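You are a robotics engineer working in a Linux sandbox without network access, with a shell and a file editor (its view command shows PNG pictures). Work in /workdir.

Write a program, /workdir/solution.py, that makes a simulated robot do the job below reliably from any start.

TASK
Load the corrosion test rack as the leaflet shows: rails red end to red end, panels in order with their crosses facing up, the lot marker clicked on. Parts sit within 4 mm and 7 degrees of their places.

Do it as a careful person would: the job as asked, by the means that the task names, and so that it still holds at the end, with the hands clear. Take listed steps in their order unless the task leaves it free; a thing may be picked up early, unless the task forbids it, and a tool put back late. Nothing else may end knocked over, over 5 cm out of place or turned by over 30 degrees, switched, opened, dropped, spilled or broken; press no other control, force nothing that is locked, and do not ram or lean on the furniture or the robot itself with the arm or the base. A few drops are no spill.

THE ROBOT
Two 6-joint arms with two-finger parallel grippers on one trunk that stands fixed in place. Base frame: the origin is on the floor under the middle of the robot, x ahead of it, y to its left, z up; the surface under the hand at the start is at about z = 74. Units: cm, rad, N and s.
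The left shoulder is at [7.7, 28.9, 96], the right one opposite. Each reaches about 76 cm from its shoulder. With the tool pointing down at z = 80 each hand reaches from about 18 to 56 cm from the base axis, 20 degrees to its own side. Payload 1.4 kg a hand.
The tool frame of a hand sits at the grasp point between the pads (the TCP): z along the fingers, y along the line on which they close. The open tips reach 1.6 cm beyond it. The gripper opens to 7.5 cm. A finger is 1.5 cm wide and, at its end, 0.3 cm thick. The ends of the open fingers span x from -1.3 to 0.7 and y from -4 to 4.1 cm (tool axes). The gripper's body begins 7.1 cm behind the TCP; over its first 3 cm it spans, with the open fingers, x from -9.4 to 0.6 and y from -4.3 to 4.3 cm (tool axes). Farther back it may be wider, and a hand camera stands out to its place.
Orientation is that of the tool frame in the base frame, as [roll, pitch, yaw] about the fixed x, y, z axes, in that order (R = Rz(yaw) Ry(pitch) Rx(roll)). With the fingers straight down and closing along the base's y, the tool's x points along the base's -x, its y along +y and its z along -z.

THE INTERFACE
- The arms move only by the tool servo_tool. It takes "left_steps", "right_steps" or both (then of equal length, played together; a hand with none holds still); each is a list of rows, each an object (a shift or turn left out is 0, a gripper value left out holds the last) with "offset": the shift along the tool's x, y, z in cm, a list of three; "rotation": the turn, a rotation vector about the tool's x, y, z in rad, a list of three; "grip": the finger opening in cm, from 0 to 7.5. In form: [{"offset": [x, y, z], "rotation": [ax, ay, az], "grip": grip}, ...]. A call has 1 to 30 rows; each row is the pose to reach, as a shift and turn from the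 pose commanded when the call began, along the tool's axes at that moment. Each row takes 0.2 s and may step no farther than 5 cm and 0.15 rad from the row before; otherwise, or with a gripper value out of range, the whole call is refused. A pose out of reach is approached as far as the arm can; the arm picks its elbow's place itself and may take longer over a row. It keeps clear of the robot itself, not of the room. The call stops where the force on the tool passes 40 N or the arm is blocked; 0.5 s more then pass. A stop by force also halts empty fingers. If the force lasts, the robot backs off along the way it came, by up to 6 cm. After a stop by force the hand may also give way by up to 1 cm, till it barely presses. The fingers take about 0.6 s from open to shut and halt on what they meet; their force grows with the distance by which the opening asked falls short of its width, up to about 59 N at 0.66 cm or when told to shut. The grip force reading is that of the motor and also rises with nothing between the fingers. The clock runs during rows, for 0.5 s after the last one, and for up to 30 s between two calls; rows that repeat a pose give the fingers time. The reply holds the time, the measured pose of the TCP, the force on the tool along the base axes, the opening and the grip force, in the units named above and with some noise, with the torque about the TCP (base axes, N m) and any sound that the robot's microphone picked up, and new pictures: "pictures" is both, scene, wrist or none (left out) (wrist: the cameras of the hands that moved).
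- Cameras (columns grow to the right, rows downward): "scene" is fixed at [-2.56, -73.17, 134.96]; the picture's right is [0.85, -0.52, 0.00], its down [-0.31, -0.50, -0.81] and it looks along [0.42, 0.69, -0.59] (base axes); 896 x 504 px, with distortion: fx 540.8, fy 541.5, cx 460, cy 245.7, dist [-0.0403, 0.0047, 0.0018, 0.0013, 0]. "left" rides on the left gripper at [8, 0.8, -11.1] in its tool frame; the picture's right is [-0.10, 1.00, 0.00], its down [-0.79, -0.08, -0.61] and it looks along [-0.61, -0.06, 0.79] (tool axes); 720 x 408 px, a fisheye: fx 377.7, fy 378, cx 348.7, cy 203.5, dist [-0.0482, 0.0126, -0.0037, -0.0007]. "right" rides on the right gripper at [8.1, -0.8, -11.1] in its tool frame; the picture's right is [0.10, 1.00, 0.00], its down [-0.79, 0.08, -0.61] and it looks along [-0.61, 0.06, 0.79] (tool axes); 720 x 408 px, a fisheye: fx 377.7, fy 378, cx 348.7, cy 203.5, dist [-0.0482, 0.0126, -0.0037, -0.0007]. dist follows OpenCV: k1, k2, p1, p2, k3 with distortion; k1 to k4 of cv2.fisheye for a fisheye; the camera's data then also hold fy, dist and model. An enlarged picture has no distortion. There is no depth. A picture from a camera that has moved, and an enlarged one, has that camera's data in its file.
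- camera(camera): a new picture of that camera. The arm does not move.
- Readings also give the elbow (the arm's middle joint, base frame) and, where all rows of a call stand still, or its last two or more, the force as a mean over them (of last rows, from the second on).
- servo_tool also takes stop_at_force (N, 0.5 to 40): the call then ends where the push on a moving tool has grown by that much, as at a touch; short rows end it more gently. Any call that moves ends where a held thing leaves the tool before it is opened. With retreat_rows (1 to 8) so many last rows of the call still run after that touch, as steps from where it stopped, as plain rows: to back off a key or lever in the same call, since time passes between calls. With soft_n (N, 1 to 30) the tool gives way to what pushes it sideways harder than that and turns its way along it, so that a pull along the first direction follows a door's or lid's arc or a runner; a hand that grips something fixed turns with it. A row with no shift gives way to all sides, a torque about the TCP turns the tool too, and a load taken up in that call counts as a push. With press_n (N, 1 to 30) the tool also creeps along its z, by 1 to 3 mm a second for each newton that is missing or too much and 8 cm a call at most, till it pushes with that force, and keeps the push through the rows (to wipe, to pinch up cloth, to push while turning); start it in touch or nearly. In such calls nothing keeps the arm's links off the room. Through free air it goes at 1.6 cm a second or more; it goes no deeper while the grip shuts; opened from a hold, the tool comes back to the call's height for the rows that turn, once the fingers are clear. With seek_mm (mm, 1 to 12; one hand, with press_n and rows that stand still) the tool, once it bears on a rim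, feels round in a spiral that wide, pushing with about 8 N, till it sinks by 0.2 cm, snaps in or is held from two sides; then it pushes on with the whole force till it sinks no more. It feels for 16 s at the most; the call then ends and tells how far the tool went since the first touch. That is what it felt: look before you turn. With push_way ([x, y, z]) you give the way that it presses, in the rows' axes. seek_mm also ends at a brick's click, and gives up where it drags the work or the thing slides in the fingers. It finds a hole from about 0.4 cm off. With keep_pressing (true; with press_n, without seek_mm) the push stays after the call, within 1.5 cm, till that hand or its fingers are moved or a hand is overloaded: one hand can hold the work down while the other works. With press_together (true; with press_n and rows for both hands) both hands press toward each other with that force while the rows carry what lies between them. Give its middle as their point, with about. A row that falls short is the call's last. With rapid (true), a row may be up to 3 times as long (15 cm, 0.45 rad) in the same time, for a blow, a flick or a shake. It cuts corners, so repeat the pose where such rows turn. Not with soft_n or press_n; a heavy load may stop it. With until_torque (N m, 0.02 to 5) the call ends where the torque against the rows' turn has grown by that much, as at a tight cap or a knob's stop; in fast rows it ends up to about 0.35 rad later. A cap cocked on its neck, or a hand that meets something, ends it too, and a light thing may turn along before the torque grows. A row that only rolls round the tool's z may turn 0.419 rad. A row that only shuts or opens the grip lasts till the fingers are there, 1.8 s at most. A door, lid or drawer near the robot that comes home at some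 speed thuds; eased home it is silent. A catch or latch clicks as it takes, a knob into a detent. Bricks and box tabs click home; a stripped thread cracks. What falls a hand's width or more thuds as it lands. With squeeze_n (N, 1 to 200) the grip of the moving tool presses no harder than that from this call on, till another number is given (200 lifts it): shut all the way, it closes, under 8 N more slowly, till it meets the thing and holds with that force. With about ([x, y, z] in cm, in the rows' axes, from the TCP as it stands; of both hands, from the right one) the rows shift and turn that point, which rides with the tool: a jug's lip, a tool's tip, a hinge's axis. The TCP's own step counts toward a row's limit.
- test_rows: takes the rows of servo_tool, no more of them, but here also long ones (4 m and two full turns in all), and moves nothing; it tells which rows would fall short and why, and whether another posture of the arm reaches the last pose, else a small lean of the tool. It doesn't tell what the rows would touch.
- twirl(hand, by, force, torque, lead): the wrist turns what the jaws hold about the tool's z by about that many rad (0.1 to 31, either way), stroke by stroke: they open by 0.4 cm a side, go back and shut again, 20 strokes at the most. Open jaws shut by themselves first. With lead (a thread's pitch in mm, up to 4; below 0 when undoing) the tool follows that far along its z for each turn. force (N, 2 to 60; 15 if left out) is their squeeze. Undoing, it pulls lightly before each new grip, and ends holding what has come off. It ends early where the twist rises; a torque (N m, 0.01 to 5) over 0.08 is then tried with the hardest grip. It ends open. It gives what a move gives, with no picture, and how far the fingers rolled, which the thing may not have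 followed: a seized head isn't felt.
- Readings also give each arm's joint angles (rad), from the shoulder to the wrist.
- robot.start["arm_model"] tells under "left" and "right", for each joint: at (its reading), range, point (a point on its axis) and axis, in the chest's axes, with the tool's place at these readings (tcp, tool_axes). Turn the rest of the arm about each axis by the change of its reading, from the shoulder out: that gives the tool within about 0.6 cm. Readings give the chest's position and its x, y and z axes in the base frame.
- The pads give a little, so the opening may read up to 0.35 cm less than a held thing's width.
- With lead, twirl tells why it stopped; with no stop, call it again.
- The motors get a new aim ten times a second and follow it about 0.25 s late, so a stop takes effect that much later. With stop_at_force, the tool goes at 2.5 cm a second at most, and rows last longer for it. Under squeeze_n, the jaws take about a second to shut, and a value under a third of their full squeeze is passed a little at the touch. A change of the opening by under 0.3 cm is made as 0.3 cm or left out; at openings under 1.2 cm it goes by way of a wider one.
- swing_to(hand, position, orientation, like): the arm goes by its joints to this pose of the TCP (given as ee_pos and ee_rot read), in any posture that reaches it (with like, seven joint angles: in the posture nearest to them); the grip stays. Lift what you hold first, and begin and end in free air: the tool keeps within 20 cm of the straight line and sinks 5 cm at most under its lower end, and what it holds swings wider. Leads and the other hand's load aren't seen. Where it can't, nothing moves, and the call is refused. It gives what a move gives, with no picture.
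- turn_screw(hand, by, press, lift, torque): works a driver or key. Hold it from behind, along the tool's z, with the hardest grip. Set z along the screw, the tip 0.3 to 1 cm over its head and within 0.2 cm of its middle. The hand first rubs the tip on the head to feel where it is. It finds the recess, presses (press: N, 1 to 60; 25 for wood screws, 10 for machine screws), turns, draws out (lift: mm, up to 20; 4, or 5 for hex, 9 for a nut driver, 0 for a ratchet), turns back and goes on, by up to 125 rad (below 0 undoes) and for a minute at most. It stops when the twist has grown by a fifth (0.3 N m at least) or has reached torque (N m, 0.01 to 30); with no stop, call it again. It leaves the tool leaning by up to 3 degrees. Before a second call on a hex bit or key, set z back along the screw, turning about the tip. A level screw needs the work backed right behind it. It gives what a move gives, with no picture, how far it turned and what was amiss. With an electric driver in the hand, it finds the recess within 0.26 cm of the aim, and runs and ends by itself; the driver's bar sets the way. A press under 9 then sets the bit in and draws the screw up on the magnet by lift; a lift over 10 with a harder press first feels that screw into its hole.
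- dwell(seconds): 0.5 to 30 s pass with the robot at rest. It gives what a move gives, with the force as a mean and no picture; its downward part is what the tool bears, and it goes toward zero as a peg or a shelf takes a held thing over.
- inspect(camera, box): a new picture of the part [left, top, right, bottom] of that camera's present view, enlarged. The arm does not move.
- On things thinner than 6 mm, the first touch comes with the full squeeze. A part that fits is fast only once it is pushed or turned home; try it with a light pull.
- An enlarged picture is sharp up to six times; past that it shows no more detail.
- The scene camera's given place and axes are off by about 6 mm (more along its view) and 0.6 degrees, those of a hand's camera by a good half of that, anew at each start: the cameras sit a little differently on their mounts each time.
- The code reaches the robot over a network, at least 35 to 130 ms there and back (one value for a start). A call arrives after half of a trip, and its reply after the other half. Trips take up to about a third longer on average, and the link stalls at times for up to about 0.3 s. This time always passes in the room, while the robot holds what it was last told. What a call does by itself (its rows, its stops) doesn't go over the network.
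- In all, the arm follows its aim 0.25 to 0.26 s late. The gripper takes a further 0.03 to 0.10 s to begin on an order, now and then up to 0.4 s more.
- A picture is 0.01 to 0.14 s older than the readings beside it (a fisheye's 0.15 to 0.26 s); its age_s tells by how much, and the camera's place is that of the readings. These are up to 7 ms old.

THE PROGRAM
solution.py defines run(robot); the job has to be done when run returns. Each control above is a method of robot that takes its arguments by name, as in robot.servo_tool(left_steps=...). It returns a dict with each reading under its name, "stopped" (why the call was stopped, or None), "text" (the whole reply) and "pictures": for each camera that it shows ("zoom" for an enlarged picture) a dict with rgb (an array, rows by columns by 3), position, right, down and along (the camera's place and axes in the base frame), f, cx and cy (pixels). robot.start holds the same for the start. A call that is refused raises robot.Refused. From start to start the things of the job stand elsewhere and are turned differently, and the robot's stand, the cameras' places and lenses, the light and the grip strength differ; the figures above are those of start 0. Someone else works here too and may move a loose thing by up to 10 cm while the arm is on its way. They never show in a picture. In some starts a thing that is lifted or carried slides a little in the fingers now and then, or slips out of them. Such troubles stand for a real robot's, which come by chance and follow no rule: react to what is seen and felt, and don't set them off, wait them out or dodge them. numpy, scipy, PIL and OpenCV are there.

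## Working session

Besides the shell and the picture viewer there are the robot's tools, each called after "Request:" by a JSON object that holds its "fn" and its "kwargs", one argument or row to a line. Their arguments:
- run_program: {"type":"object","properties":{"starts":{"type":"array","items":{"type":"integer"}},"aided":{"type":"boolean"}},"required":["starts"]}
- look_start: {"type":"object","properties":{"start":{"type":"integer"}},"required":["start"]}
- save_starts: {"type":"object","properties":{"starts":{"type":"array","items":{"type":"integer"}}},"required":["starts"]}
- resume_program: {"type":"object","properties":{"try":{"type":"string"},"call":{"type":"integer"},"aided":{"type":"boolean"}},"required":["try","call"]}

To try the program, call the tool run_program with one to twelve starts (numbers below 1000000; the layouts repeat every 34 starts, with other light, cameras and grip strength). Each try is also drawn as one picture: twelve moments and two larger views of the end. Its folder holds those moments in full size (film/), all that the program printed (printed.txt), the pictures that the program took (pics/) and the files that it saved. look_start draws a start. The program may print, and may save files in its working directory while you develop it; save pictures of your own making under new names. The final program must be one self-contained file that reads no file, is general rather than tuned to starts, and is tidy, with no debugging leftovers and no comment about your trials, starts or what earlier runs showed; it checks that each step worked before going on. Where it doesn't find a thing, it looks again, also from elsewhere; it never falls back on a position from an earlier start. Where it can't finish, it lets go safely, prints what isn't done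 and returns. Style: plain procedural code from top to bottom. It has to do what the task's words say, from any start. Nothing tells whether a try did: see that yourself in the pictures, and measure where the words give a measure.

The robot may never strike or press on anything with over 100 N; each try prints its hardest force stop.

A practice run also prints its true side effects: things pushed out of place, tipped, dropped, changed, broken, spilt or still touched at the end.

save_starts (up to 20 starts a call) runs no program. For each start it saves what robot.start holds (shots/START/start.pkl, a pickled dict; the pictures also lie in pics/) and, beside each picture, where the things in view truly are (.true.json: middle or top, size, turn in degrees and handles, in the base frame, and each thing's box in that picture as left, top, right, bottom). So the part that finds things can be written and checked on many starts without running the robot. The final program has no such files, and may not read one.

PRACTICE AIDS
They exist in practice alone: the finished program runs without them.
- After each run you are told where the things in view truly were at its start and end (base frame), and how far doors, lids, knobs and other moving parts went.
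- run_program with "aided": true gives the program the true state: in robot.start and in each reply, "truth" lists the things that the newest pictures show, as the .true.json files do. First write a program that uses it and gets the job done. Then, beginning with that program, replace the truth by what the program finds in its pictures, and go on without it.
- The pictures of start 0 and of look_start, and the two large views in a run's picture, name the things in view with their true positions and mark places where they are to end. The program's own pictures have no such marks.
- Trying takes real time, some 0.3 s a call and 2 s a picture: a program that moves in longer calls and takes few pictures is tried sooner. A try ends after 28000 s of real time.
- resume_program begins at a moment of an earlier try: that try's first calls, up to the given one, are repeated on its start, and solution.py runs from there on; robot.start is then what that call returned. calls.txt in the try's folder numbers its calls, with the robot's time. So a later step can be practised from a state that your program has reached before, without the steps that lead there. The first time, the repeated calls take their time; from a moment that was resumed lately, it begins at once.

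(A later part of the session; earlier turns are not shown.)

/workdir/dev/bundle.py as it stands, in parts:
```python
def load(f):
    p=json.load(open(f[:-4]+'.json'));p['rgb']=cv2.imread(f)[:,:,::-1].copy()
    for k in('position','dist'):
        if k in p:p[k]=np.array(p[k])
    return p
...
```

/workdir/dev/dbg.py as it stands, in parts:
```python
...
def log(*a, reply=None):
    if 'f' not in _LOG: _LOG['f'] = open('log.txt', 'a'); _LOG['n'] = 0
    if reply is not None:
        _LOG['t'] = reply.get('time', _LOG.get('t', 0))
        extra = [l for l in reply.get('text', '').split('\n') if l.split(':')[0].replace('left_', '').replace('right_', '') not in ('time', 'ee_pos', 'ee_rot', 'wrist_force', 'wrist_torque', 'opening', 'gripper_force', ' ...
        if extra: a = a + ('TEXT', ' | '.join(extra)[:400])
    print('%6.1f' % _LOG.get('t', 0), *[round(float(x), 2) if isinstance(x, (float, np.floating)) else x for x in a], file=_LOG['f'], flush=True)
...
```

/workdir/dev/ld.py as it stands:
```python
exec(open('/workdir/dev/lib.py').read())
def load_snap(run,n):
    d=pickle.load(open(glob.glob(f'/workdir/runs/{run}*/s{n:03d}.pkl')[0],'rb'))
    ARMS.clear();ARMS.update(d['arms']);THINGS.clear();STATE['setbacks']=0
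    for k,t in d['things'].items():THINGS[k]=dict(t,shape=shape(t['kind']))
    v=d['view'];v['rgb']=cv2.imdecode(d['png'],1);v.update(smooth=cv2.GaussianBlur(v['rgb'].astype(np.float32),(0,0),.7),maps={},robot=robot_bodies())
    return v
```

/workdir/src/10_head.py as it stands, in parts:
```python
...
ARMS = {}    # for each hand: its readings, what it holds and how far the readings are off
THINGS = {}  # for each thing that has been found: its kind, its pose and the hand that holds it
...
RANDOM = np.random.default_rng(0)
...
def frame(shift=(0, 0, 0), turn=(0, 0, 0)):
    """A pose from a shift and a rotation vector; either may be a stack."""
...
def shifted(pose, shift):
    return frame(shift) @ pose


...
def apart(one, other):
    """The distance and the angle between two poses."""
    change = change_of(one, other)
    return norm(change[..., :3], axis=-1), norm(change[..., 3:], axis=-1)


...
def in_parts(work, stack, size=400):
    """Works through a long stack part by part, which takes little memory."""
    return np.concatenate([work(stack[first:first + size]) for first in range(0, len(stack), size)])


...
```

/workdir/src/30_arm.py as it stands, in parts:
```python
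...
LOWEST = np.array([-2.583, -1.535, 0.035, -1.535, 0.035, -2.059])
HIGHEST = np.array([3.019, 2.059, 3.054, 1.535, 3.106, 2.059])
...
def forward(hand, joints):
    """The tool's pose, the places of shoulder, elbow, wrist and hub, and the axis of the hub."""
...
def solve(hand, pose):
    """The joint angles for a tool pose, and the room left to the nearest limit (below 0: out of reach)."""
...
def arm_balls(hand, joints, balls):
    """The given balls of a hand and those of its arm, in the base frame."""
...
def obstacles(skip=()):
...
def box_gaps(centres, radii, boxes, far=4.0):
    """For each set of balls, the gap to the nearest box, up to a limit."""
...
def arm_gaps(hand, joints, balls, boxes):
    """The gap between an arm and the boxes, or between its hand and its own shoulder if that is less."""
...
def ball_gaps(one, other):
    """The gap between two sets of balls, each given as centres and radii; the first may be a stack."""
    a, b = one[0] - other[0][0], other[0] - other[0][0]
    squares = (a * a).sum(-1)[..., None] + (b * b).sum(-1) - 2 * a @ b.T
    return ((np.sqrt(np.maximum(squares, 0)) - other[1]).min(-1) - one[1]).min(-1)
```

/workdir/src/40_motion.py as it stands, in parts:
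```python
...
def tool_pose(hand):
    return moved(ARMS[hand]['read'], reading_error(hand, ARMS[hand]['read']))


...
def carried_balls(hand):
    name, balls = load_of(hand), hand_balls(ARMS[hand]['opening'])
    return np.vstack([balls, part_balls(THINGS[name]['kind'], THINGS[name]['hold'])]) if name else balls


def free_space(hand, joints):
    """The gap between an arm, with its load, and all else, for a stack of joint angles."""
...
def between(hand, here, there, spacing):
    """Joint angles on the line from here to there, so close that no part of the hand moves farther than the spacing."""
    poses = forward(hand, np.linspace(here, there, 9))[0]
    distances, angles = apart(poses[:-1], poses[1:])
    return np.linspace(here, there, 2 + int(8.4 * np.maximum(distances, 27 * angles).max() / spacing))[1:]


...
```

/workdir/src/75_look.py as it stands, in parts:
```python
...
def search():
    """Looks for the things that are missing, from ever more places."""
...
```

```bash
cd /workdir; grep -v "ACC\|marks\|guess\|THING\|holder\|mount" runs/020_start34/log.txt | cut -c1-170 | sed 's/cpu.*//' | sed -n '14,75p'
```

```text
  19.8  zoom scene 0.8 [ 0.07  0.19 -0.11]
  19.8  snap 2 zoom scene 
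  19.8  zoom scene 0.78 [ 0.02  0.19 -0.05]
  19.8  snap 3 zoom scene 
  19.8  zoom scene 0.75 [ 0.05  0.19 -0.1 ]
  19.8  snap 4 zoom scene 
  19.8 STEP first rail pick right 8.41 3.0 [ 0.64 -0.77  0.    1.7   1.33  1.5 ]
  51.2 grip right 4.8 None op 4.78 F [-1.  -2.8  1.5] 0.1
  57.9   servo right 28 F [-3.8  3.4 -0.9] op 4.78 lag [ 0.02 -0.1   0.16 -0.27  0.09 -0.19]
  63.3   servo right 23 F [4.8 1.7 0.4] op 4.78 lag [-0.01 -0.04 -0.09 -0.31  0.08 -0.05]
  63.3  locate right 0.8 [-0.72  0.46 -0.29  0.11  3.23  1.08]
  63.3  snap 5 look right 
  63.3   match first rail edges 0.91 0.94 153 colours 0.97 60 [-0.02 -0.01  0.01  0.04 -0.    0.04]
  65.4   servo right 4 F [ 6.7  1.9 -1.8] op 4.78 lag [-0.2  -0.02 -0.17  0.03  0.59  0.13]
  65.4  locate right 0.79 [ 0.2   0.12 -0.05  0.08  0.01  0.12]
  65.4  snap 6 look right 
  65.4   match first rail edges 0.9 0.93 196 colours 0.97 74 [-0.01 -0.02  0.01  0.02  0.    0.02]
  67.2   servo right 3 F [ 5.3  1.6 -0.3] op 4.78 lag [0.01 0.04 0.01 0.02 0.02 0.11]
  68.5   servo right 3 F [-4.3 -1.3 -0.1] op 4.78 lag [-0.02  0.04  0.11  0.04  0.09  0.09]
  70.0   servo right 3 F [3.7 0.4 0.5] op 4.78 lag [ 0.04  0.06  0.08  0.   -0.1   0.13]
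  71.3   servo right 3 F [-6.8 -1.4  1. ] op 4.78 lag [ 0.12  0.05  0.14  0.08 -0.08  0.19]
  71.3  locate right 0.8 [ 0.1   0.05  0.13  0.06  0.04 -0.02]
  71.3  snap 7 look right 
  71.3   match first rail edges 0.91 0.93 210 colours 0.99 81 [-0.   -0.03  0.01 -0.06  0.01  0.03]
  72.7   servo right 1 F [ 7.7  2.8 -0.3] op 4.77 lag [-0.02  0.08 -0.04  0.09  0.2   0.14]
  72.7 closing first rail [ 0.03 -0.03 -0.08  0.25  0.08 -0.04]
  74.7 grip right 0 None op 2.87 F [5.6 0.8 0.2] 58.5
  77.5   servo right 10 F [-0.5 -0.4 -2. ] op 2.87 lag [-0.    0.02 -0.16 -0.07 -0.04  0.18]
  77.5  locate right 0.78 [-0.04 -0.12 -0.17  0.    0.06 -0.28]
  77.5  snap 8 look right 
  77.5   match first rail edges 0.87 0.87 201 colours 0.99 80 [ 0.01  0.03  0.08 -0.14 -0.02  0.04]
  77.5   hold first rail [-0.04 -0.01 -0.12  0.    0.21 -0.05] spread 0.07 1
  77.5 STEP first rail hand over right 6.76 0.8 [ 0.26  0.   -0.97 -8.65  0.    2.64]
  85.5   servo right 26 F [-0.5 -2.2  1. ] op 2.87 lag [ 0.02  0.18 -0.17 -0.02  0.29  0.2 ]
  85.5  locate right 0.8 [ 0.57 -0.41 -0.53 -0.23  0.26  1.28]
  85.5  snap 9 look right 
  85.5   match first rail edges 0.82 0.82 203 colours 0.65 80 [ 0.    0.   -0.01  0.05  0.01  0.03]
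  85.5   hold first rail [-0.05 -0.01 -0.11  0.03  0.17 -0.01] spread 0.07 1
  87.2 grip left 2.6 None op 2.61 F [-0.5 -1.5 -1.1] 0.1
  92.0   servo left 20 F [-0.8 -0.2 -1.1] op 2.61 lag [-0.04  0.09 -0.04  0.29 -0.03 -0.23]
  92.0  meet 0.75 [-0.09 -0.02 -0.37 -0.13 -1.13  0.34]
  92.0  snap 10 meet left 
  93.7   servo left 3 F [ 2.3 -0.4  0.7] op 2.61 lag [ 0.03  0.06  0.08 -0.15 -0.22  0.17]
  95.1   servo left 3 F [-2.2  0.2 -0.6] op 2.61 lag [ 0.1   0.03  0.05 -0.04  0.04  0.16]
  96.5   servo left 3 F [3.  0.4 0.9] op 2.61 lag [-0.01  0.05  0.06 -0.05 -0.14  0.04]
  97.9   servo left 3 F [0.6 0.1 1.6] op 2.61 lag [-0.01  0.05  0.12 -0.1  -0.06 -0.02]
  99.3   servo left 3 F [-0.9  0.6  0.9] op 2.61 lag [ 0.03  0.04  0.1  -0.15 -0.2   0.03]
  99.3  meet 0.73 [ 0.1   0.05  0.   -0.13 -0.29  0.47]
  99.3  snap 11 meet left 
 100.9   servo left 2 F [0.2 0.  0.4] op 2.61 lag [ 0.02  0.04 -0.03 -0.16 -0.17 -0.02]
 102.3   servo left 3 F [1.2 0.8 0.4] op 2.61 lag [ 0.01  0.03  0.05 -0.36 -0.22  0.09]
 103.7   servo left 3 F [-0.5 -0.1  1.4] op 2.61 lag [-0.03  0.01  0.1  -0.31  0.15 -0.01]
 105.1   servo left 3 F [-0.3  1.   0. ] op 2.61 lag [ 0.02 -0.02  0.1  -0.57  0.06  0.18]
 106.5   servo left 3 F [-2.7  0.3 -0.9] op 2.61 lag [ 0.05  0.01  0.06 -0.3  -0.12  0.23]
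 106.5  meet 0.7 [ 0.06 -0.   -0.04 -0.09 -0.04 -0.15]
 106.5  snap 12 meet left 
 107.8   servo left 1 F [-3.4  0.8 -0.8] op 2.61 lag [ 0.11  0.01  0.02 -0.4  -0.16  0.1 ]
 107.8 closing first rail [ 0.06  0.09  0.04 -0.37 -0.21 -0.12]
 109.8 grip left 0 None op 0.71 F [-0.6  0.7  1.8] 58.9
 111.4 grip right 4.8 None op 4.77 F [-0.7  1.   0.6] 0.1
 113.6   servo right 7 F [ 0.7 -3.9  1.7] op 4.77 lag [-0.06  0.02 -0.25  0.02  0.23  0.01]
 113.6 SETBACK no clear way for the right hand
```

```bash
cd /workdir && grep -v "ACC\|marks\|guess\|THING\|holder\|mount" runs/020_start34/log.txt | cut -c1-150 | sed 's/cpu.*//' | sed -n '76,125p' | grep -v "locate"; ./sm 020 34:12 34:13
```

```text
 116.8   servo right 6 F [-0.7  2.7 -2.7] op 4.77 lag [-0.01 -0.02 -0.35 -0.08 -0.02  0.05]
 116.8 STEP first rail place left 0.44 None 
 116.8 SETBACK no clear way for the right hand
 116.8 STEP first rail place left 0.44 None 
 116.8 SETBACK no clear way for the right hand
 116.8 STEP first rail place left 0.44 None 
 116.8 SETBACK no clear way for the right hand
 116.8 STEP first rail place left 0.44 None 
 116.8 SETBACK no clear way for the right hand
 116.8 STEP first rail place left 0.44 None 
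 116.8 SETBACK no clear way for the right hand
 116.8 STEP first rail place left 0.44 None 
 116.8 SETBACK no clear way for the right hand
 116.8 STEP first rail place left 0.44 None 
 116.8 SETBACK no clear way for the right hand
 124.7   servo left 5 F [ 0.2 -0.2  0.9] op 0.71 lag [ 0.05  0.12 -0.03  0.39  0.04  0.18]
 124.7  snap 13 look left 
 126.4   servo left 3 F [-0.4 -0.2  1. ] op 0.71 lag [ 0.1   0.04  0.1   0.26  0.1  -0.01]
 127.8   servo left 3 F [1.  0.  0.5] op 0.71 lag [ 0.04  0.04 -0.04  0.29  0.29  0.01]
 129.3   servo left 3 F [0.  1.1 1.1] op 0.71 lag [ 0.04 -0.02  0.04  0.26  0.1  -0.01]
 130.7   servo left 3 F [-0.3  0.5  0.7] op 0.71 lag [-0.03  0.03  0.04  0.32  0.16 -0.03]
 132.0   servo left 3 F [1.4 0.3 0.1] op 0.71 lag [ 0.01  0.06 -0.02  0.32  0.16 -0.03]
 133.4   servo left 3 F [-0.5  0.9  0.8] op 0.71 lag [ 0.02  0.01 -0.02  0.26  0.1  -0.01]
 134.8   servo left 3 F [ 0.   0.8 -0.3] op 0.71 lag [ 0.02  0.01 -0.05  0.32  0.16 -0.09]
 136.2   servo left 3 F [0.4 0.2 0.8] op 0.71 lag [-0.02 -0.07 -0.03  0.26  0.11 -0.01]
 137.6   servo left 3 F [-1.2 -0.1  1. ] op 0.71 lag [ 0.01 -0.04 -0.01  0.26  0.11 -0.01]
 139.0   servo left 3 F [0.4 1.4 3.5] op 0.71 lag [-0.01 -0.04  0.08  0.12 -0.04 -0.04]
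 140.6 grip left 1.45 None op 1.41 F [-1.7 -0.2  3.1] 0.0
 142.2   servo left 4 F [ 0.2 -0.5 -1.9] op 1.41 lag [ 0.02 -0.06 -0.11  0.08  0.08 -0.  ]
 143.8   servo left 4 F [ 1.   0.6 -1.5] op 1.41 lag [ 0.05  0.01 -0.09 -0.   -0.01  0.  ]
 148.4   servo left 19 F [ 0.3  0.2 -1.4] op 1.41 lag [ 0.02 -0.02  0.04 -0.1   0.    0.34]
 154.9   servo right 28 F [ 2.1 -0.9  1. ] op 4.77 lag [-0.15 -0.23  0.02 -0.05 -0.21  0.17]
 159.9   servo right 21 F [ 0.5 -0.1 -0.4] op 4.77 lag [-0.06  0.13 -0.27  0.11 -0.52 -0.26]
 159.9 RSS 324 
```

View /workdir/runs/020_start34/film.png

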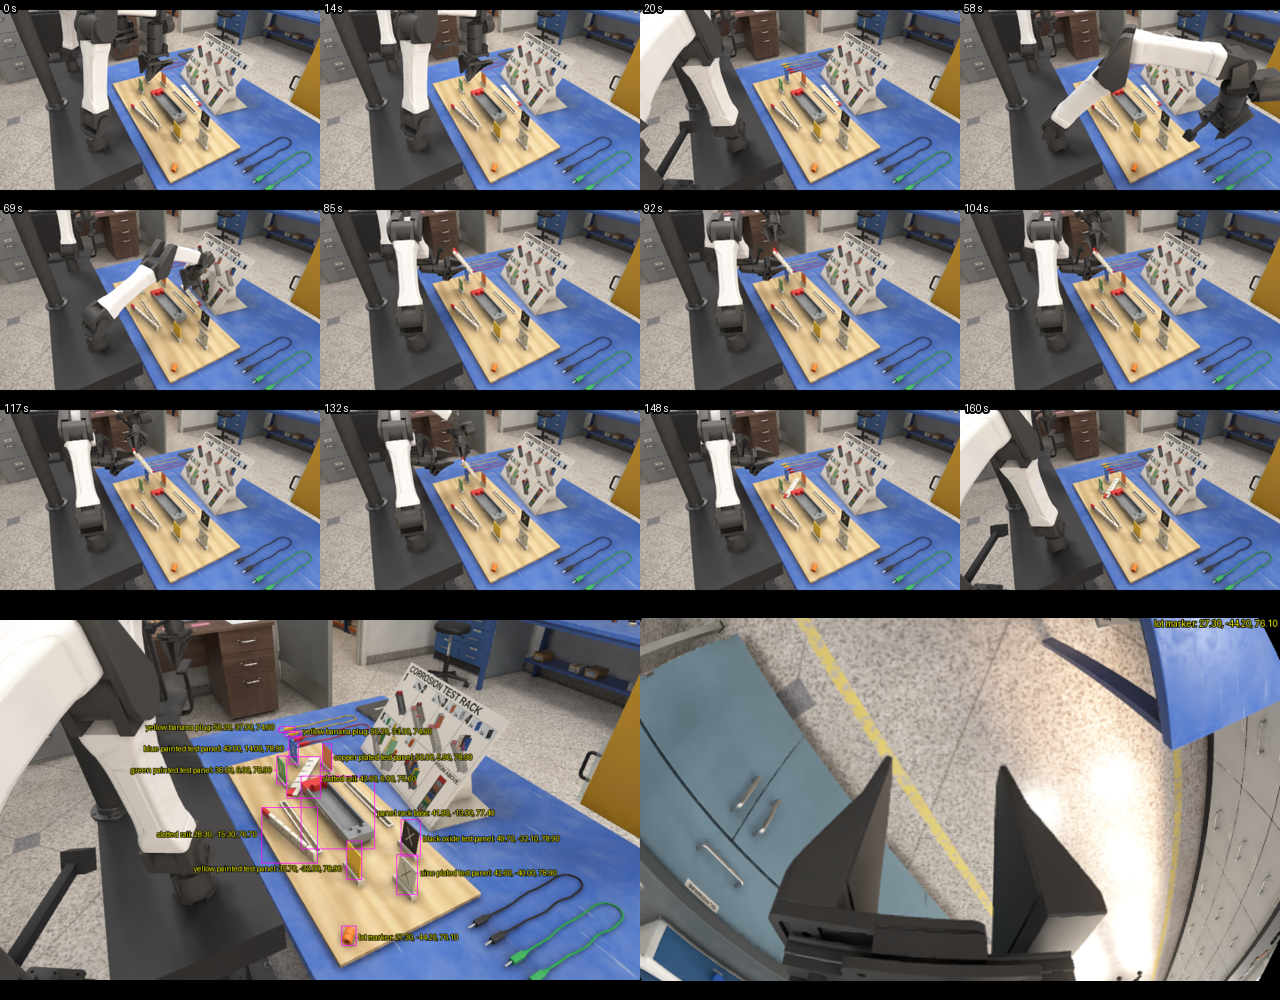

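```bash
cd /workdir && cat > dev/route2.py <<'E'
from scipy.sparse.csgraph import dijkstra
def route2(hand, start, goal):
    """Joint angles to pass through on a clear way from start to goal, or None.

    Where the direct way is not clear, it takes the shortest one over a net of random postures."""
    ends = np.array([start, goal])
    end_gaps, end_poses = free_space(hand, ends), forward(hand, ends)[0]

    def clear(joints):
        distances = norm(forward(hand, joints)[0][..., None, :3, 3] - end_poses[:, :3, 3], axis=-1)
        return (free_space(hand, joints) >= np.minimum((end_gaps - 0.25 + 0.1 * distances).min(-1), margin)).all(-1)

    for count, noise, margin in ((0, 0, 3.5), (15, 0.15, 3.5), (60, 0.4, 3.5), (150, 0.5, 2.5), (300, 0.8, 2)):
        nodes = ends
        if count:
            backs = RANDOM.uniform(0, 10, (count, 2, 1)) * (Z + noise * (RANDOM.normal(size=(count, 2, 3)) - end_poses[:, :3, 2]))
            near, room = solve(hand, shifted(end_poses, backs))
            vias = start + (goal - start) * RANDOM.uniform(-0.2, 1.2, (4 * count, 6)) ** 1
            vias += RANDOM.uniform(0, 2 * noise, (4 * count, 1)) * (RANDOM.normal(size=vias.shape) * [0.5, 1, 1, 1, 0.7, 0.7] - [0, 0.7, 0, 0, 0, 0])
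            nodes = np.vstack([near[room > 0.03], np.clip(vias, LOWEST + [0.1, 0.1, 0.4, 0.1, 0.3, 0.1], HIGHEST - 0.1)])
            nodes = np.vstack([ends, nodes[in_parts(clear, nodes[:, None])]])
        lengths = norm((nodes[:, None] - nodes) * [2, 2, 1.5, 1, 1, 0.6], axis=-1)
        lengths, sure = 0.15 + lengths + 0.05 * lengths ** 2 * (count > 0), set()
        for _ in range(1 + 2 * count):
            costs, before = dijkstra(lengths, indices=1, return_predecessors=True)
            if np.isinf(costs[0]):
                break
            way = [0]
            while way[-1] != 1:
                way.append(before[way[-1]])
            blocked = [(a, b) for a, b in zip(way, way[1:]) if (a, b) not in sure and not clear(between(hand, nodes[a], nodes[b], 1.2))]
            if not blocked:
                return nodes[way]
            sure.update(set(zip(way, way[1:])) - set(blocked))
            for a, b in blocked:
                lengths[a, b] = lengths[b, a] = np.inf
    return None
E
cat > dev/t19.py <<'E'
exec(open('/workdir/dev/ld.py').read());exec(open('/workdir/dev/route2.py').read())
import copy
def plen(hand,w):
    return sum(len(between(hand,a,b,3.5))+1 for a,b in zip(w,w[1:]))
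def test(tag,hand,goal,reps=1):
    s,g=solve(hand,np.array([tool_pose(hand),goal]))[0];out=[]
    for f in (route,route2):
        for r in range(reps):
            t=time.process_time();w=f(hand,s,g);out.append((None if w is None else (len(w),plen(hand,w)),round(time.process_time()-t,1)))
    if out[0][0] is None or out[0][0][0]>2:print(tag,hand,out,flush=True)
load_snap('020_start34',13);R=copy.deepcopy(ARMS['right']);load_snap('020_start34',12);ARMS['right']=R
THINGS['first rail'].update(hand='left',hold=inv(tool_pose('left'))@THINGS['first rail']['pose']);ARMS['left']['opening']=.7
print(solve('right',tool_pose('right')),free_space('right',solve('right',tool_pose('right'))[0][None]))
P=lambda side:frame([(20, 55 * side, 98), (-7, 53 * side, 99)], np.outer([1.0, 2.1], side * Z)) @ frame(turn=np.pi * Y)
for g in P(-1):test('stuck','right',g,3)
for run in sys.argv[1:]:
    N=len(glob.glob(f'runs/{run}/s*.pkl'));nxt={}
    for n in range(N,4,-1):
        d=pickle.load(open(f'runs/{run}/s{n:03d}.pkl','rb'));c=d['view']['camera']
        if c=='scene':continue
        load_snap(run,n)
        if c in nxt and apart(tool_pose(c),nxt[c])[0]>12 and free_space(c,solve(c,np.array([tool_pose(c),nxt[c]]))[0]).min()>.3:test((run,n),c,nxt[c])
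        nxt[c]=tool_pose(c)
E
python3 dev/t19.py 020_start52 020_start64
```

```text
(array([ 1.36,  0.59,  1.7 ,  0.84,  2.89, -1.05]), np.float64(0.22032745226484884)) [1.57]
stuck right [(None, 1.0), (None, 0.9), (None, 0.9), (None, 13.3), (None, 12.6), (None, 13.0)]
stuck right [(None, 0.9), (None, 0.8), (None, 0.9), (None, 12.8), (None, 13.6), (None, 12.3)]
('020_start52', 159) left [((6, 32), 0.1), ((3, 28), 0.1)]
('020_start52', 155) left [((6, 15), 0.1), ((3, 14), 0.0)]
('020_start52', 141) left [((6, 20), 0.1), ((3, 15), 0.1)]
('020_start52', 104) left [((6, 24), 0.1), ((3, 20), 0.0)]
('020_start52', 100) left [((6, 24), 0.1), ((3, 18), 0.1)]
('020_start52', 88) left [((6, 22), 0.1), ((4, 19), 1.0)]
('020_start52', 84) left [((6, 20), 0.1), ((3, 15), 0.0)]
('020_start52', 62) left [((6, 48), 0.1), ((3, 48), 0.1)]
('020_start52', 58) left [((6, 33), 0.1), ((3, 27), 0.0)]
('020_start52', 47) left [((6, 22), 0.1), ((3, 17), 0.1)]
('020_start52', 42) left [((6, 22), 0.1), ((3, 19), 0.0)]
('020_start52', 36) left [((6, 29), 0.1), ((3, 23), 0.1)]
('020_start52', 24) left [((6, 15), 0.1), ((3, 9), 0.0)]
('020_start52', 15) left [((6, 20), 0.1), ((3, 13), 1.5)]
('020_start52', 11) left [((6, 20), 0.1), ((3, 15), 0.2)]
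('020_start64', 123) right [((6, 27), 0.1), ((3, 20), 0.0)]
('020_start64', 118) right [((6, 20), 0.1), ((3, 14), 0.1)]
('020_start64', 107) right [((6, 21), 0.1), ((3, 18), 0.1)]
('020_start64', 100) right [((6, 26), 0.1), ((3, 18), 7.2)]
('020_start64', 96) right [((6, 13), 0.1), ((3, 8), 0.1)]
('020_start64', 86) right [((6, 21), 0.1), ((3, 16), 0.1)]
('020_start64', 19) right [((6, 36), 0.1), ((3, 28), 2.2)]
('020_start64', 14) right [((6, 13), 0.1), ((3, 8), 0.0)]
```

```bash
cd /workdir && cat > dev/t20.py <<'E'
exec(open('/workdir/dev/ld.py').read());exec(open('/workdir/dev/route2.py').read())
import copy
load_snap('020_start34',13);R=copy.deepcopy(ARMS['right']);load_snap('020_start34',12);ARMS['right']=R
THINGS['first rail'].update(hand='left',hold=inv(tool_pose('left'))@THINGS['first rail']['pose']);ARMS['left']['opening']=.7
hand='right';T=tool_pose(hand);print(T,tool_pose('left'),THINGS['first rail']['pose'])
def parts(T):
    j,r=solve(hand,T);own=arm_balls(hand,j,carried_balls(hand));oth=arm_balls('left',solve('left',tool_pose('left'))[0],carried_balls('left'))
    return 'room %.2f box %.1f arm %.1f other %.1f'%(r,box_gaps(*own,obstacles(),20),arm_gaps(hand,j,carried_balls(hand),[]),ball_gaps(own,oth))
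print(parts(T))
for d in (X,-X,Y,-Y,Z,-Z,-T[:3,2]):print(d,[parts(shifted(T,k*d)) for k in (3,8,15)])
E
python3 dev/t20.py
```

```text
[[ 0.11 -0.3   0.95 30.35]
 [-0.54 -0.82 -0.2   2.51]
 [ 0.84 -0.49 -0.25 98.14]
 [ 0.    0.    0.    1.  ]] [[ -0.59  -0.79  -0.15  31.51]
 [ -0.48   0.49  -0.73  -1.15]
 [  0.65  -0.35  -0.67 102.68]
 [  0.     0.     0.     1.  ]] [[ 0.53 -0.79  0.3  35.22]
 [ 0.27  0.5   0.82 -0.97]
 [-0.8  -0.35  0.48 94.4 ]
 [ 0.    0.    0.    1.  ]]
room 0.22 box 3.9 arm 4.0 other 1.6
[1. 0. 0.] ['room 0.23 box 5.9 arm 4.0 other 0.6', 'room 0.28 box 8.3 arm 4.0 other -1.0', 'room 0.07 box 6.8 arm 4.0 other -3.4']
[-1. -0. -0.] ['room 0.23 box 3.0 arm 4.0 other 3.7', 'room -0.02 box 2.1 arm 4.0 other 5.0', 'room -0.33 box -3.9 arm 4.0 other 8.2']
[0. 1. 0.] ['room 0.22 box 3.9 arm 4.0 other 1.9', 'room 0.22 box 3.9 arm 4.0 other 0.5', 'room -0.27 box 3.3 arm 4.0 other -3.5']
[-0. -1. -0.] ['room 0.22 box 3.9 arm 4.0 other 1.0', 'room 0.23 box 3.9 arm 4.0 other 0.5', 'room 0.25 box 3.9 arm 4.0 other 4.7']
[0. 0. 1.] ['room 0.22 box 6.7 arm 4.0 other -0.2', 'room 0.22 box 7.6 arm 4.0 other -1.2', 'room 0.14 box 7.5 arm 4.0 other -1.5']
[-0. -0. -1.] ['room 0.22 box 1.7 arm 4.0 other 3.6', 'room 0.22 box -0.6 arm 4.0 other 5.3', 'room 0.22 box -6.5 arm 4.0 other 7.9']
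[-0.95  0.2   0.25] ['room 0.23 box 3.7 arm 4.0 other 3.3', 'room -0.10 box 2.4 arm 4.0 other 3.1', 'room -0.51 box -3.0 arm 4.0 other 4.5']
```

```bash
cd /workdir && cat > ev <<'E'
#!/usr/bin/env python3
# ev RUN S [n] [which...]: the n log lines before each setback
import sys,re,glob
L=[re.sub(r' cpu.*','',l.rstrip()) for l in open(glob.glob('/workdir/runs/%s_start%s/log.txt'%(sys.argv[1],sys.argv[2]))[0])]
L=[l for l in L if re.search('STEP|SETBACK|match (?!base)|hold |ACC|stage|inserted|snap|seat check|TEXT|closing|search|guess',l)]
n=int(sys.argv[3]) if len(sys.argv)>3 else 12;k=0
for i,l in enumerate(L):
    if 'SETBACK' in l:
        if len(sys.argv)<5 or str(k) in sys.argv[4:]:
            out=[]
            for x in L[max(0,i-n):i+1]:
                x=re.sub(r' +',' ',x.strip());x=re.sub(r' baseerr.*| colours [\d.]+ \d+','',x)
                if ' snap ' in x:out.append('%s s%s%s'%(x.split()[0],x.split()[2],x.split()[4][0]+'z'*('zoom' in x)))
                else:out.append('  '+x.split(' ',1)[1][:150 if 'TEXT' not in x else 260])
            print('\n'.join(out),'\n')
        k+=1
E
chmod +x ev; ./ev 020 36 14; ./ev 020 42 12; ./ev 020 65 24 0
```

```text
56.5 s6r
  match first rail edges 0.74 0.75 229 [-0. -0.02 0. -0.01 -0. -0. ]
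63.1 s7r
  match first rail edges 0.72 0.38 187 [-0. -0. 0. -0.01 -0. -0.01]
  closing first rail [ 0.04 -0.02 0.09 0.03 -0.08 -0.04]
68.4 s8r
  match first rail edges 0.42 0.55 121 [-0.05 -0.01 -0. 0. -0.05 -0.27]
  hold first rail [ 0.04 -0. 0.09 -0. -0.08 -0. ] spread 0.21 1
  ACC first rail [-0.03 0.03 1.65] tool [ 0.03 -0.03 -1.65]
  STEP first rail place right 0.34 None
77.2 s9r
  match first rail edges 0.49 0.77 121 [ 0.01 -0.48 -1.35 -5.7 -0.07 0.16]
  hold first rail [ 0.23 -0.02 0.85 -0.04 5.62 -0.14] spread 0.2 1
  ACC first rail [-0.02 -0.12 0.21] tool [ 0.12 0.03 -0.21]
  SETBACK the first rail or the base has shifted 

  ACC copper [0.26 0.33 1.11] tool [-0.99 -0.04 -0.66]
  stage 0 [0.04 0.06 3.29] [-0.08 0.28 0.08] error 0.07
275.0 s55r
275.0 s56sz
  match copper edges 0.86 0.88 52 [-0. 0.01 -0. 0.05 -0.01 -0. ]
  hold copper [-0. 0.01 0.02 -0.01 0.13 0.03] spread 0.52 2
  ACC copper [0.31 0.37 1. ] tool [-0.95 0.03 -0.57]
280.9 s57l
280.9 s58lz
  match copper edges 0.55 0.8 152 [-0.23 -0.36 -0.98 -0.15 -0.58 0.13]
  hold copper [ 0.94 -0. 0.58 0.12 -0.47 0.02] spread 0.07 3
  ACC copper [0.04 0.01 0.1 ] tool [-0.09 -0.02 -0.04]
  SETBACK the copper or the base has shifted 

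  ACC black [0.09 0.27 0.71] tool [-0.43 0.03 -0.63]
  stage 0 [-0.12 -0.13 3.22] [-0.41 0.64 -0.21] error 0.18
350.8 s74r
350.8 s75sz
  match black edges 0.71 0.76 77 [-0. 0. -0.01 0.01 -0.01 -0. ]
  hold black [-0.05 -0. -0. -0.05 -0.09 0.01] spread 0.36 2
  ACC black [0.14 0.29 0.68] tool [-0.47 0.06 -0.59]
356.7 s76l
356.7 s77lz
  match black edges 0.49 0.67 173 [-0.04 -0.25 -0.72 -0.14 -1.3 0.45]
  hold black [ 0.5 0. 0.58 -0.01 -1.47 0.01] spread 0.06 3
  ACC black [ 0.03 0.04 -0.02] tool [-0.02 0.05 0.02]
  SETBACK the black or the base has shifted 

  hold marker [ 0.01 0. 0.03 -0. -0.04 0. ] spread 0.22 1
  ACC marker [ 0.01 0.13 -0.08] tool [-0.01 -0.01 0.15]
  stage 0 [-0.18 -0.03 4.17] [ 0.53 0.17 -0.15] error 0.19
572.9 s115r
572.9 s116sz
  match marker edges 0.74 0.78 72 [-0. -0.01 -0. -0.03 0.01 0. ]
  hold marker [ 0.02 0. 0.02 -0.01 -0.01 0.01] spread 0.21 2
  ACC marker [-0. 0.15 -0.09] tool [-0.01 0.01 0.17]
582.5 s117l
582.5 s118lz
  match marker edges 0.65 0.73 120 [-0. -0.15 0.04 0.24 -0.05 0. ]
  hold marker [ 0.08 0. -0.12 0.02 -0.25 -0.03] spread 0.09 3
  ACC marker [-0.03 -0.1 0.02] tool [ 0.04 0.02 -0.09]
  stage 1 [-0.22 -0.09 1.27] [-0.18 -0.05 -0.07] error 0.24
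595.1 s119r
  match marker edges 0.74 0.74 72 [ 0. -0. -0.01 -0. 0.03 -0. ]
  hold marker [ 0.09 0. -0.12 0. -0.25 -0. ] spread 0.22 1
  ACC marker [ 0.01 -0.05 0. ] tool [ 0.03 -0.02 -0.05]
  stage 2 [ 0.02 -0.02 0.05] [-0.07 0.08 0.08] error 0.03
598.2 s120r
  match marker edges 0.7 0.66 68 [-0. -0. 0.05 -0.06 0.02 0. ]
  hold marker [ 0.04 0. -0.14 -0. -0.19 0.01] spread 0.22 1
  ACC marker [-0.18 0.64 -0.03] tool [-0.28 0.21 0.56]
  inserted [-0.26 -0.45 1.02] [ 0.7 -6.42 2.07]
  SETBACK the marker did not go in 
```

```bash
cd /workdir && ./ev 020 40 26 0 3; ./ev 020 40 7 1 2
```

```text
246.9 s52r
246.9 s53sz
  match copper edges 0.59 0.52 120 [ 0.13 -0.03 -0.03 -0.03 -0.38 -0.04]
  hold copper [ 0.05 -0.01 0.14 0.16 -0.31 0.06] spread 0.16 2
  ACC copper [-0.18 -0.01 0.46] tool [-0.28 -0.17 -0.37]
252.8 s54l
252.8 s55lz
  match copper edges 0.66 0.7 183 [ 0.2 -0.02 -0.05 -0.05 -0.46 0.41]
  hold copper [ 0.03 -0.01 0.28 -0.01 -0.88 -0.09] spread 0.07 3
  ACC copper [-0.05 0.09 0.47] tool [-0.38 -0.07 -0.28]
  stage 1 [-0.04 0.2 1.02] [ 0.44 -0.05 0.28] error 0.2
262.3 s56r
  match copper edges 0.73 0.78 60 [-0. 0.03 -0.01 0.12 -0.01 -0.09]
  hold copper [ 0.03 0.01 0.28 -0. -0.86 0.06] spread 0.59 1
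  ACC copper [-0.04 0.04 0.4 ] tool [-0.31 -0.09 -0.23]
  stage 2 [-0.06 -0.05 0. ] [0.07 0.27 0.02] error 0.08
265.8 s57r
  match copper edges 0.73 0.75 60 [-0. 0. 0. -0.01 0.01 -0.01]
  hold copper [ 0.03 0.01 0.28 0.01 -0.84 0.06] spread 0.56 1
  ACC copper [-0.04 0.01 0.42] tool [-0.32 -0.14 -0.24]
  stage 3 [-0. -0.06 0.01] [-0.1 0.02 -0.2 ] error 0.06
271.7 s58r
  match copper edges 0.71 0.7 60 [-0. -0.01 0.01 -0.05 0.03 0.02]
  hold copper [ 0.03 0. 0.28 0.01 -0.83 0. ] spread 0.53 1
  ACC copper [0.03 0.02 0.39] tool [-0.34 -0.12 -0.16]
  inserted [-0. 0.16 0.4 ] [ 0.73 -0.03 -0.12]
  SETBACK the copper did not go in 

699.5 s153r
  match marker edges 0.56 0.6 60 [ 0.01 -0.01 -0.01 0. 0.02 0. ]
  hold marker [-0.06 0. 0.18 0.01 0.03 0. ] spread 0.32 1
  ACC marker [-0.03 -0. 0.42] tool [ 0.3 -0.03 -0.29]
  stage 0 [0.21 0.07 4.07] [-0.02 0.35 0.54] error 0.22
701.7 s154r
701.7 s155sz
  match marker edges 0.57 0.61 135 [-0. 0.05 -0.02 -0.07 -0.01 -0.01]
  hold marker [-0.04 -0. 0.23 -0. -0.04 0. ] spread 0.12 2
  ACC marker [-0.1 0.07 0.34] tool [ 0.29 -0.1 -0.19]
  stage 1 [-0.12 -0.1 1.19] [ 0.08 0.51 -0.01] error 0.16
705.8 s156r
  match marker edges 0.51 0.63 59 [-0.01 -0.02 -0.02 0.02 -0.01 0.01]
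  hold marker [-0.07 -0.01 0.23 -0. -0.01 -0.01] spread 0.32 1
  ACC marker [-0.04 0.08 0.32] tool [ 0.29 -0.04 -0.17]
  stage 2 [-0.11 -0.06 -0.03] [ 0.15 0.06 -0.05] error 0.13
709.3 s157r
  match marker edges 0.53 0.64 59 [-0. -0. -0.01 -0.01 -0. -0. ]
  hold marker [-0.08 -0.01 0.23 -0.01 -0.02 -0.01] spread 0.32 1
  ACC marker [-0.16 0.08 0.32] tool [ 0.28 -0.16 -0.17]
  stage 3 [-0.01 -0.04 0.07] [-0.16 -0.17 -0.34] error 0.05
713.7 s158r
  match marker edges 0.49 0.64 60 [-0. 0.01 -0.01 -0.04 0. 0. ]
  hold marker [-0.08 -0.01 0.25 -0.01 -0.06 -0. ] spread 0.32 1
  ACC marker [-0.32 -0.01 0.3 ] tool [ 0.23 -0.32 -0.19]
  inserted [-0.12 -0.06 0.45] [ 1.23 -8.7 -1.8 ]
  SETBACK the marker did not go in 

  ACC copper [0.05 0.19 0.45] tool [-0.44 0.02 -0.21]
  stage 2 [-0.02 -0.06 -0.05] [-0.07 0.13 0.11] error 0.07
301.7 s65r
  match copper edges 0.67 0.68 60 [-0. -0.01 0. -0.05 0.01 0.02]
  hold copper [ 0.03 0. 0.29 0.01 -0.87 0.02] spread 0.52 1
  ACC copper [0.03 0.06 0.36] tool [-0.32 -0.07 -0.16]
  inserted [0.04 0.25 0.35] [ 0.45 -0.03 0.23]
  SETBACK the copper did not go in 

  ACC black [0.02 0.11 0.45] tool [-0.25 -0.05 -0.39]
  stage 4 [ 0.04 -0.02 -0.18] [ 0. -0.03 -0.14] error 0.05
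400.1 s87r
  match black edges 0.75 0.76 72 [-0. -0. -0.01 -0. 0.01 -0. ]
  hold black [ 0.25 -0. 0.18 -0.08 0.37 0.04] spread 0.37 1
  ACC black [0.01 0.2 0.41] tool [-0.24 0.05 -0.39]
  inserted [0.03 0.1 0.41] [ 0.29 -0.14 0.11]
  SETBACK the black did not go in 
```

```bash
cd /workdir && for s in 36 40 42 46 52 64 65; do echo == $s; awk '/STEP marker place/{f=1} /STEP press/{f=0} f' runs/020_start$s/log.txt | grep -A9 "stage [2-5]" | grep "stage\|servo\|seek\|inserted" | grep -B1 -A5 "error 0.0\|error 0.1[01]" | sed 's/ \+/ /g; s/TEXT.*went since the first touch//; s/stopped in row . (right hand)//; s/the commanded pose.*//' | cut -c1-170 | tail -9; done; grep ACC runs/020_start40/log.txt | awk 'NR%8==1' | cut -c1-120
```

```text
== 36
 591.2 stage 2 [-0.08 -0.03 -0.11] [ 0.24 -0.05 -0.45] error 0.09
 592.9 servo right 2 F [ 2. -1.6 -2. ] op 1.68 lag [ 0.02 0.08 -0.08 0.23 0.24 -0.13]
 593.9 servo right 1 F [-3.6 2.2 1.5] op 1.68 lag [ 0.01 0.04 0.1 0.27 0.39 -0.19]
 594.9 servo right 1 F [-1.2 1.3 1.6] op 1.68 lag [-0. 0.02 0.06 0.18 0.04 0.13]
 594.9 stage 3 [0.05 0.03 0.07] [ 0.07 -0.14 0.15] error 0.06
 596.6 servo right 2 F [-2.6 1. 1. ] op 1.68 lag [ 0.04 0.06 0.01 0.02 -0.11 0.16]
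 598.0 servo right 3 F [-2.4 1.9 1.5] op 1.68 lag [ 0.04 0.03 -0.01 0.1 0.02 0.22]
 599.4 servo right 3 F [ 1.5 -1.8 3.1] op 1.68 lag [ 0.04 0.03 0.18 0.49 -0.26 0.06]
== 40
 768.7 servo right 1 F [-2. 1.5 0.8] op 1.68 lag [-0.09 -0.08 -0.14 -0.52 0.16 -0. ]
 768.7 stage 3 [ 0.02 0.11 -0.23] [ 0.02 0.56 -0. ] error 0.11
 770.3 servo right 2 F [ 0.9 0.1 -1.5] op 1.68 lag [ 0.07 -0.03 -0.28 -0.54 0.17 -0.12]
 771.3 servo right 1 F [ 1.6 -1.1 -1.3] op 1.68 lag [-0.05 0.03 -0.05 -0.52 0.24 -0.04]
 772.3 servo right 1 F [-1.7 1.1 1.3] op 1.68 lag [ 0.02 -0.02 -0. -0.14 0.36 -0.11]
 772.3 stage 4 [ 0.06 0.05 -0.02] [ 0.33 0.27 -0.08] error 0.08
 773.9 servo right 2 F [-0.2 0.6 1.7] op 1.68 lag [ 0.05 0.03 0.01 0.03 -0.01 -0.04]
 775.0 servo right 2 F [ 4.9 -2. -3.7] op 1.68 lag [ 0.01 0.08 0.01 -0.02 -0.08 0.01]
 776.2 servo right 2 F [-1. 1. 2.7] op 1.68 lag [ 0.03 0.07 0.33 0.39 -0.21 0.04]
== 42
 648.0 servo right 1 F [-2.4 0.5 1.4] op 1.66 lag [0. 0. 0.04 0.12 0.11 0.06]
 648.0 stage 3 [0.07 0.04 0.04] [ 0.11 -0.09 0.03] error 0.08
 649.6 servo right 2 F [-2.3 2.2 0.2] op 1.66 lag [ 0.13 -0.05 0.14 0.04 0.03 0.01]
 650.8 servo right 2 F [-3.5 2.3 0.2] op 1.66 lag [ 0.09 0.05 0.26 0.39 0.22 -0.03]
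 652.0 servo right 2 F [-3. 1.8 1. ] op 1.66 lag [ 0.08 0. 0.29 0.5 0.26 -0.03]
== 46
 652.3 stage 2 [-0. 0.03 0.04] [-0.21 -0.04 -0.14] error 0.03
 654.0 servo left 2 F [-0.6 0.8 1.2] op 1.68 lag [ 0.01 -0.01 0.04 -0.09 0.01 -0.1 ]
 655.2 servo left 2 F [-1.9 5. 1.5] op 1.68 lag [ 0.07 0.01 -0.07 -0.04 -0. -0.12]
 656.4 servo left 2 F [-0.9 0.6 1.9] op 1.68 lag [ 0.02 0.02 0.16 -0.24 -0.1 -0.2 ]
== 52
 802.0 servo left 1 F [-0.1 0.2 1.4] op 1.66 lag [-0.01 -0. 0.15 0.06 -0.12 0.07]
 802.0 stage 3 [ 0. -0.02 0.19] [0.07 0.04 0.11] error 0.02
 803.8 servo left 2 F [-1.2 -0.8 1. ] op 1.66 lag [ 0. -0.04 0.04 0.01 0.07 -0.06]
 805.2 servo left 3 F [-0.3 -1.3 1.6] op 1.66 lag [-0.03 -0. -0.04 -0.04 0.17 0.07]
 806.7 servo left 3 F [-2.3 1.3 3.2] op 1.66 lag [-0.07 -0.05 0.28 -0.43 0.2 0.13]
== 64
 588.9 stage 2 [ 0.02 -0.06 -0.04] [ 0.12 0.13 -0.06] error 0.06
 590.6 servo right 2 F [-1.7 -2.1 1.1] op 1.69 lag [-0.08 -0.01 -0.02 0.06 0.01 0.04]
 591.8 servo right 2 F [-6.7 -7.3 2.7] op 1.69 lag [ 0. -0.05 -0.06 -0.11 0.08 -0.06]
 592.9 servo right 2 F [-3.6 -4.4 3. ] op 1.69 lag [-0. -0.03 0.2 -0.5 -0.19 0.03]
== 65
 595.1 stage 2 [ 0.02 -0.02 0.05] [-0.07 0.08 0.08] error 0.03
 596.8 servo right 2 F [ 0.4 -1. 1.1] op 1.68 lag [ 0.02 0.04 0.05 -0.09 -0.02 0.14]
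 598.2 servo right 3 F [-1. -1.5 8.9] op 1.68 lag [ 0.11 0.34 0.47 1.71 -0.25 0.35]
 598.2 inserted [-0.26 -0.45 1.02] [ 0.7 -6.42 2.07]
 666.6 stage 2 [-0.14 -0.09 -0.19] [-0.29 0.68 0.51] error 0.19
 668.3 servo right 2 F [ 2.9 0.2 -2.1] op 1.68 lag [-0. 0. -0.11 -0.07 -0.11 0.08]
  57.6   ACC first rail [-0.07 -0.07 -0.16] tool [-0.11 -0.07  0.13] baseerr [-1.04 -0.55  0.01]
 120.7   ACC second rail [-0.07 -0.05 -0.01] tool [0.05 0.07 0.01] baseerr [-0.98 -0.56  0.  ]
 183.8   ACC zinc [ 0.04 -0.03  0.01] tool [-0.04 -0.03  0.02] baseerr [-1.12 -0.56  0.  ]
 252.8   ACC copper [-0.05  0.09  0.47] tool [-0.38 -0.07 -0.28] baseerr [-1.11 -0.59  0.  ]
 301.7   ACC copper [0.03 0.06 0.36] tool [-0.32 -0.07 -0.16] baseerr [-1.05 -0.62  0.  ]
 371.8   ACC black [0.05 0.13 0.44] tool [-0.27 -0.02 -0.37] baseerr [-1.07 -0.63  0.  ]
 414.0   ACC black [-0.08  0.08  0.01] tool [ 0.05  0.07 -0.07] baseerr [-1.07 -0.62  0.  ]
 488.1   ACC blue [-0.02  0.07  0.03] tool [-0.01  0.05 -0.05] baseerr [-1.05 -0.61  0.  ]
 564.2   ACC yellow [-0.07  0.08  0.06] tool [ 0.05  0.05 -0.1 ] baseerr [-1.06 -0.58  0.  ]
 642.0   ACC green [-0.07 -0.03  0.03] tool [ 0.03 -0.04 -0.06] baseerr [-1.06 -0.58  0.  ]
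 736.3   ACC marker [-0.17 -1.39  0.26] tool [-0.9  -0.18 -1.08] baseerr [-0.9   0.89  0.  ]
```

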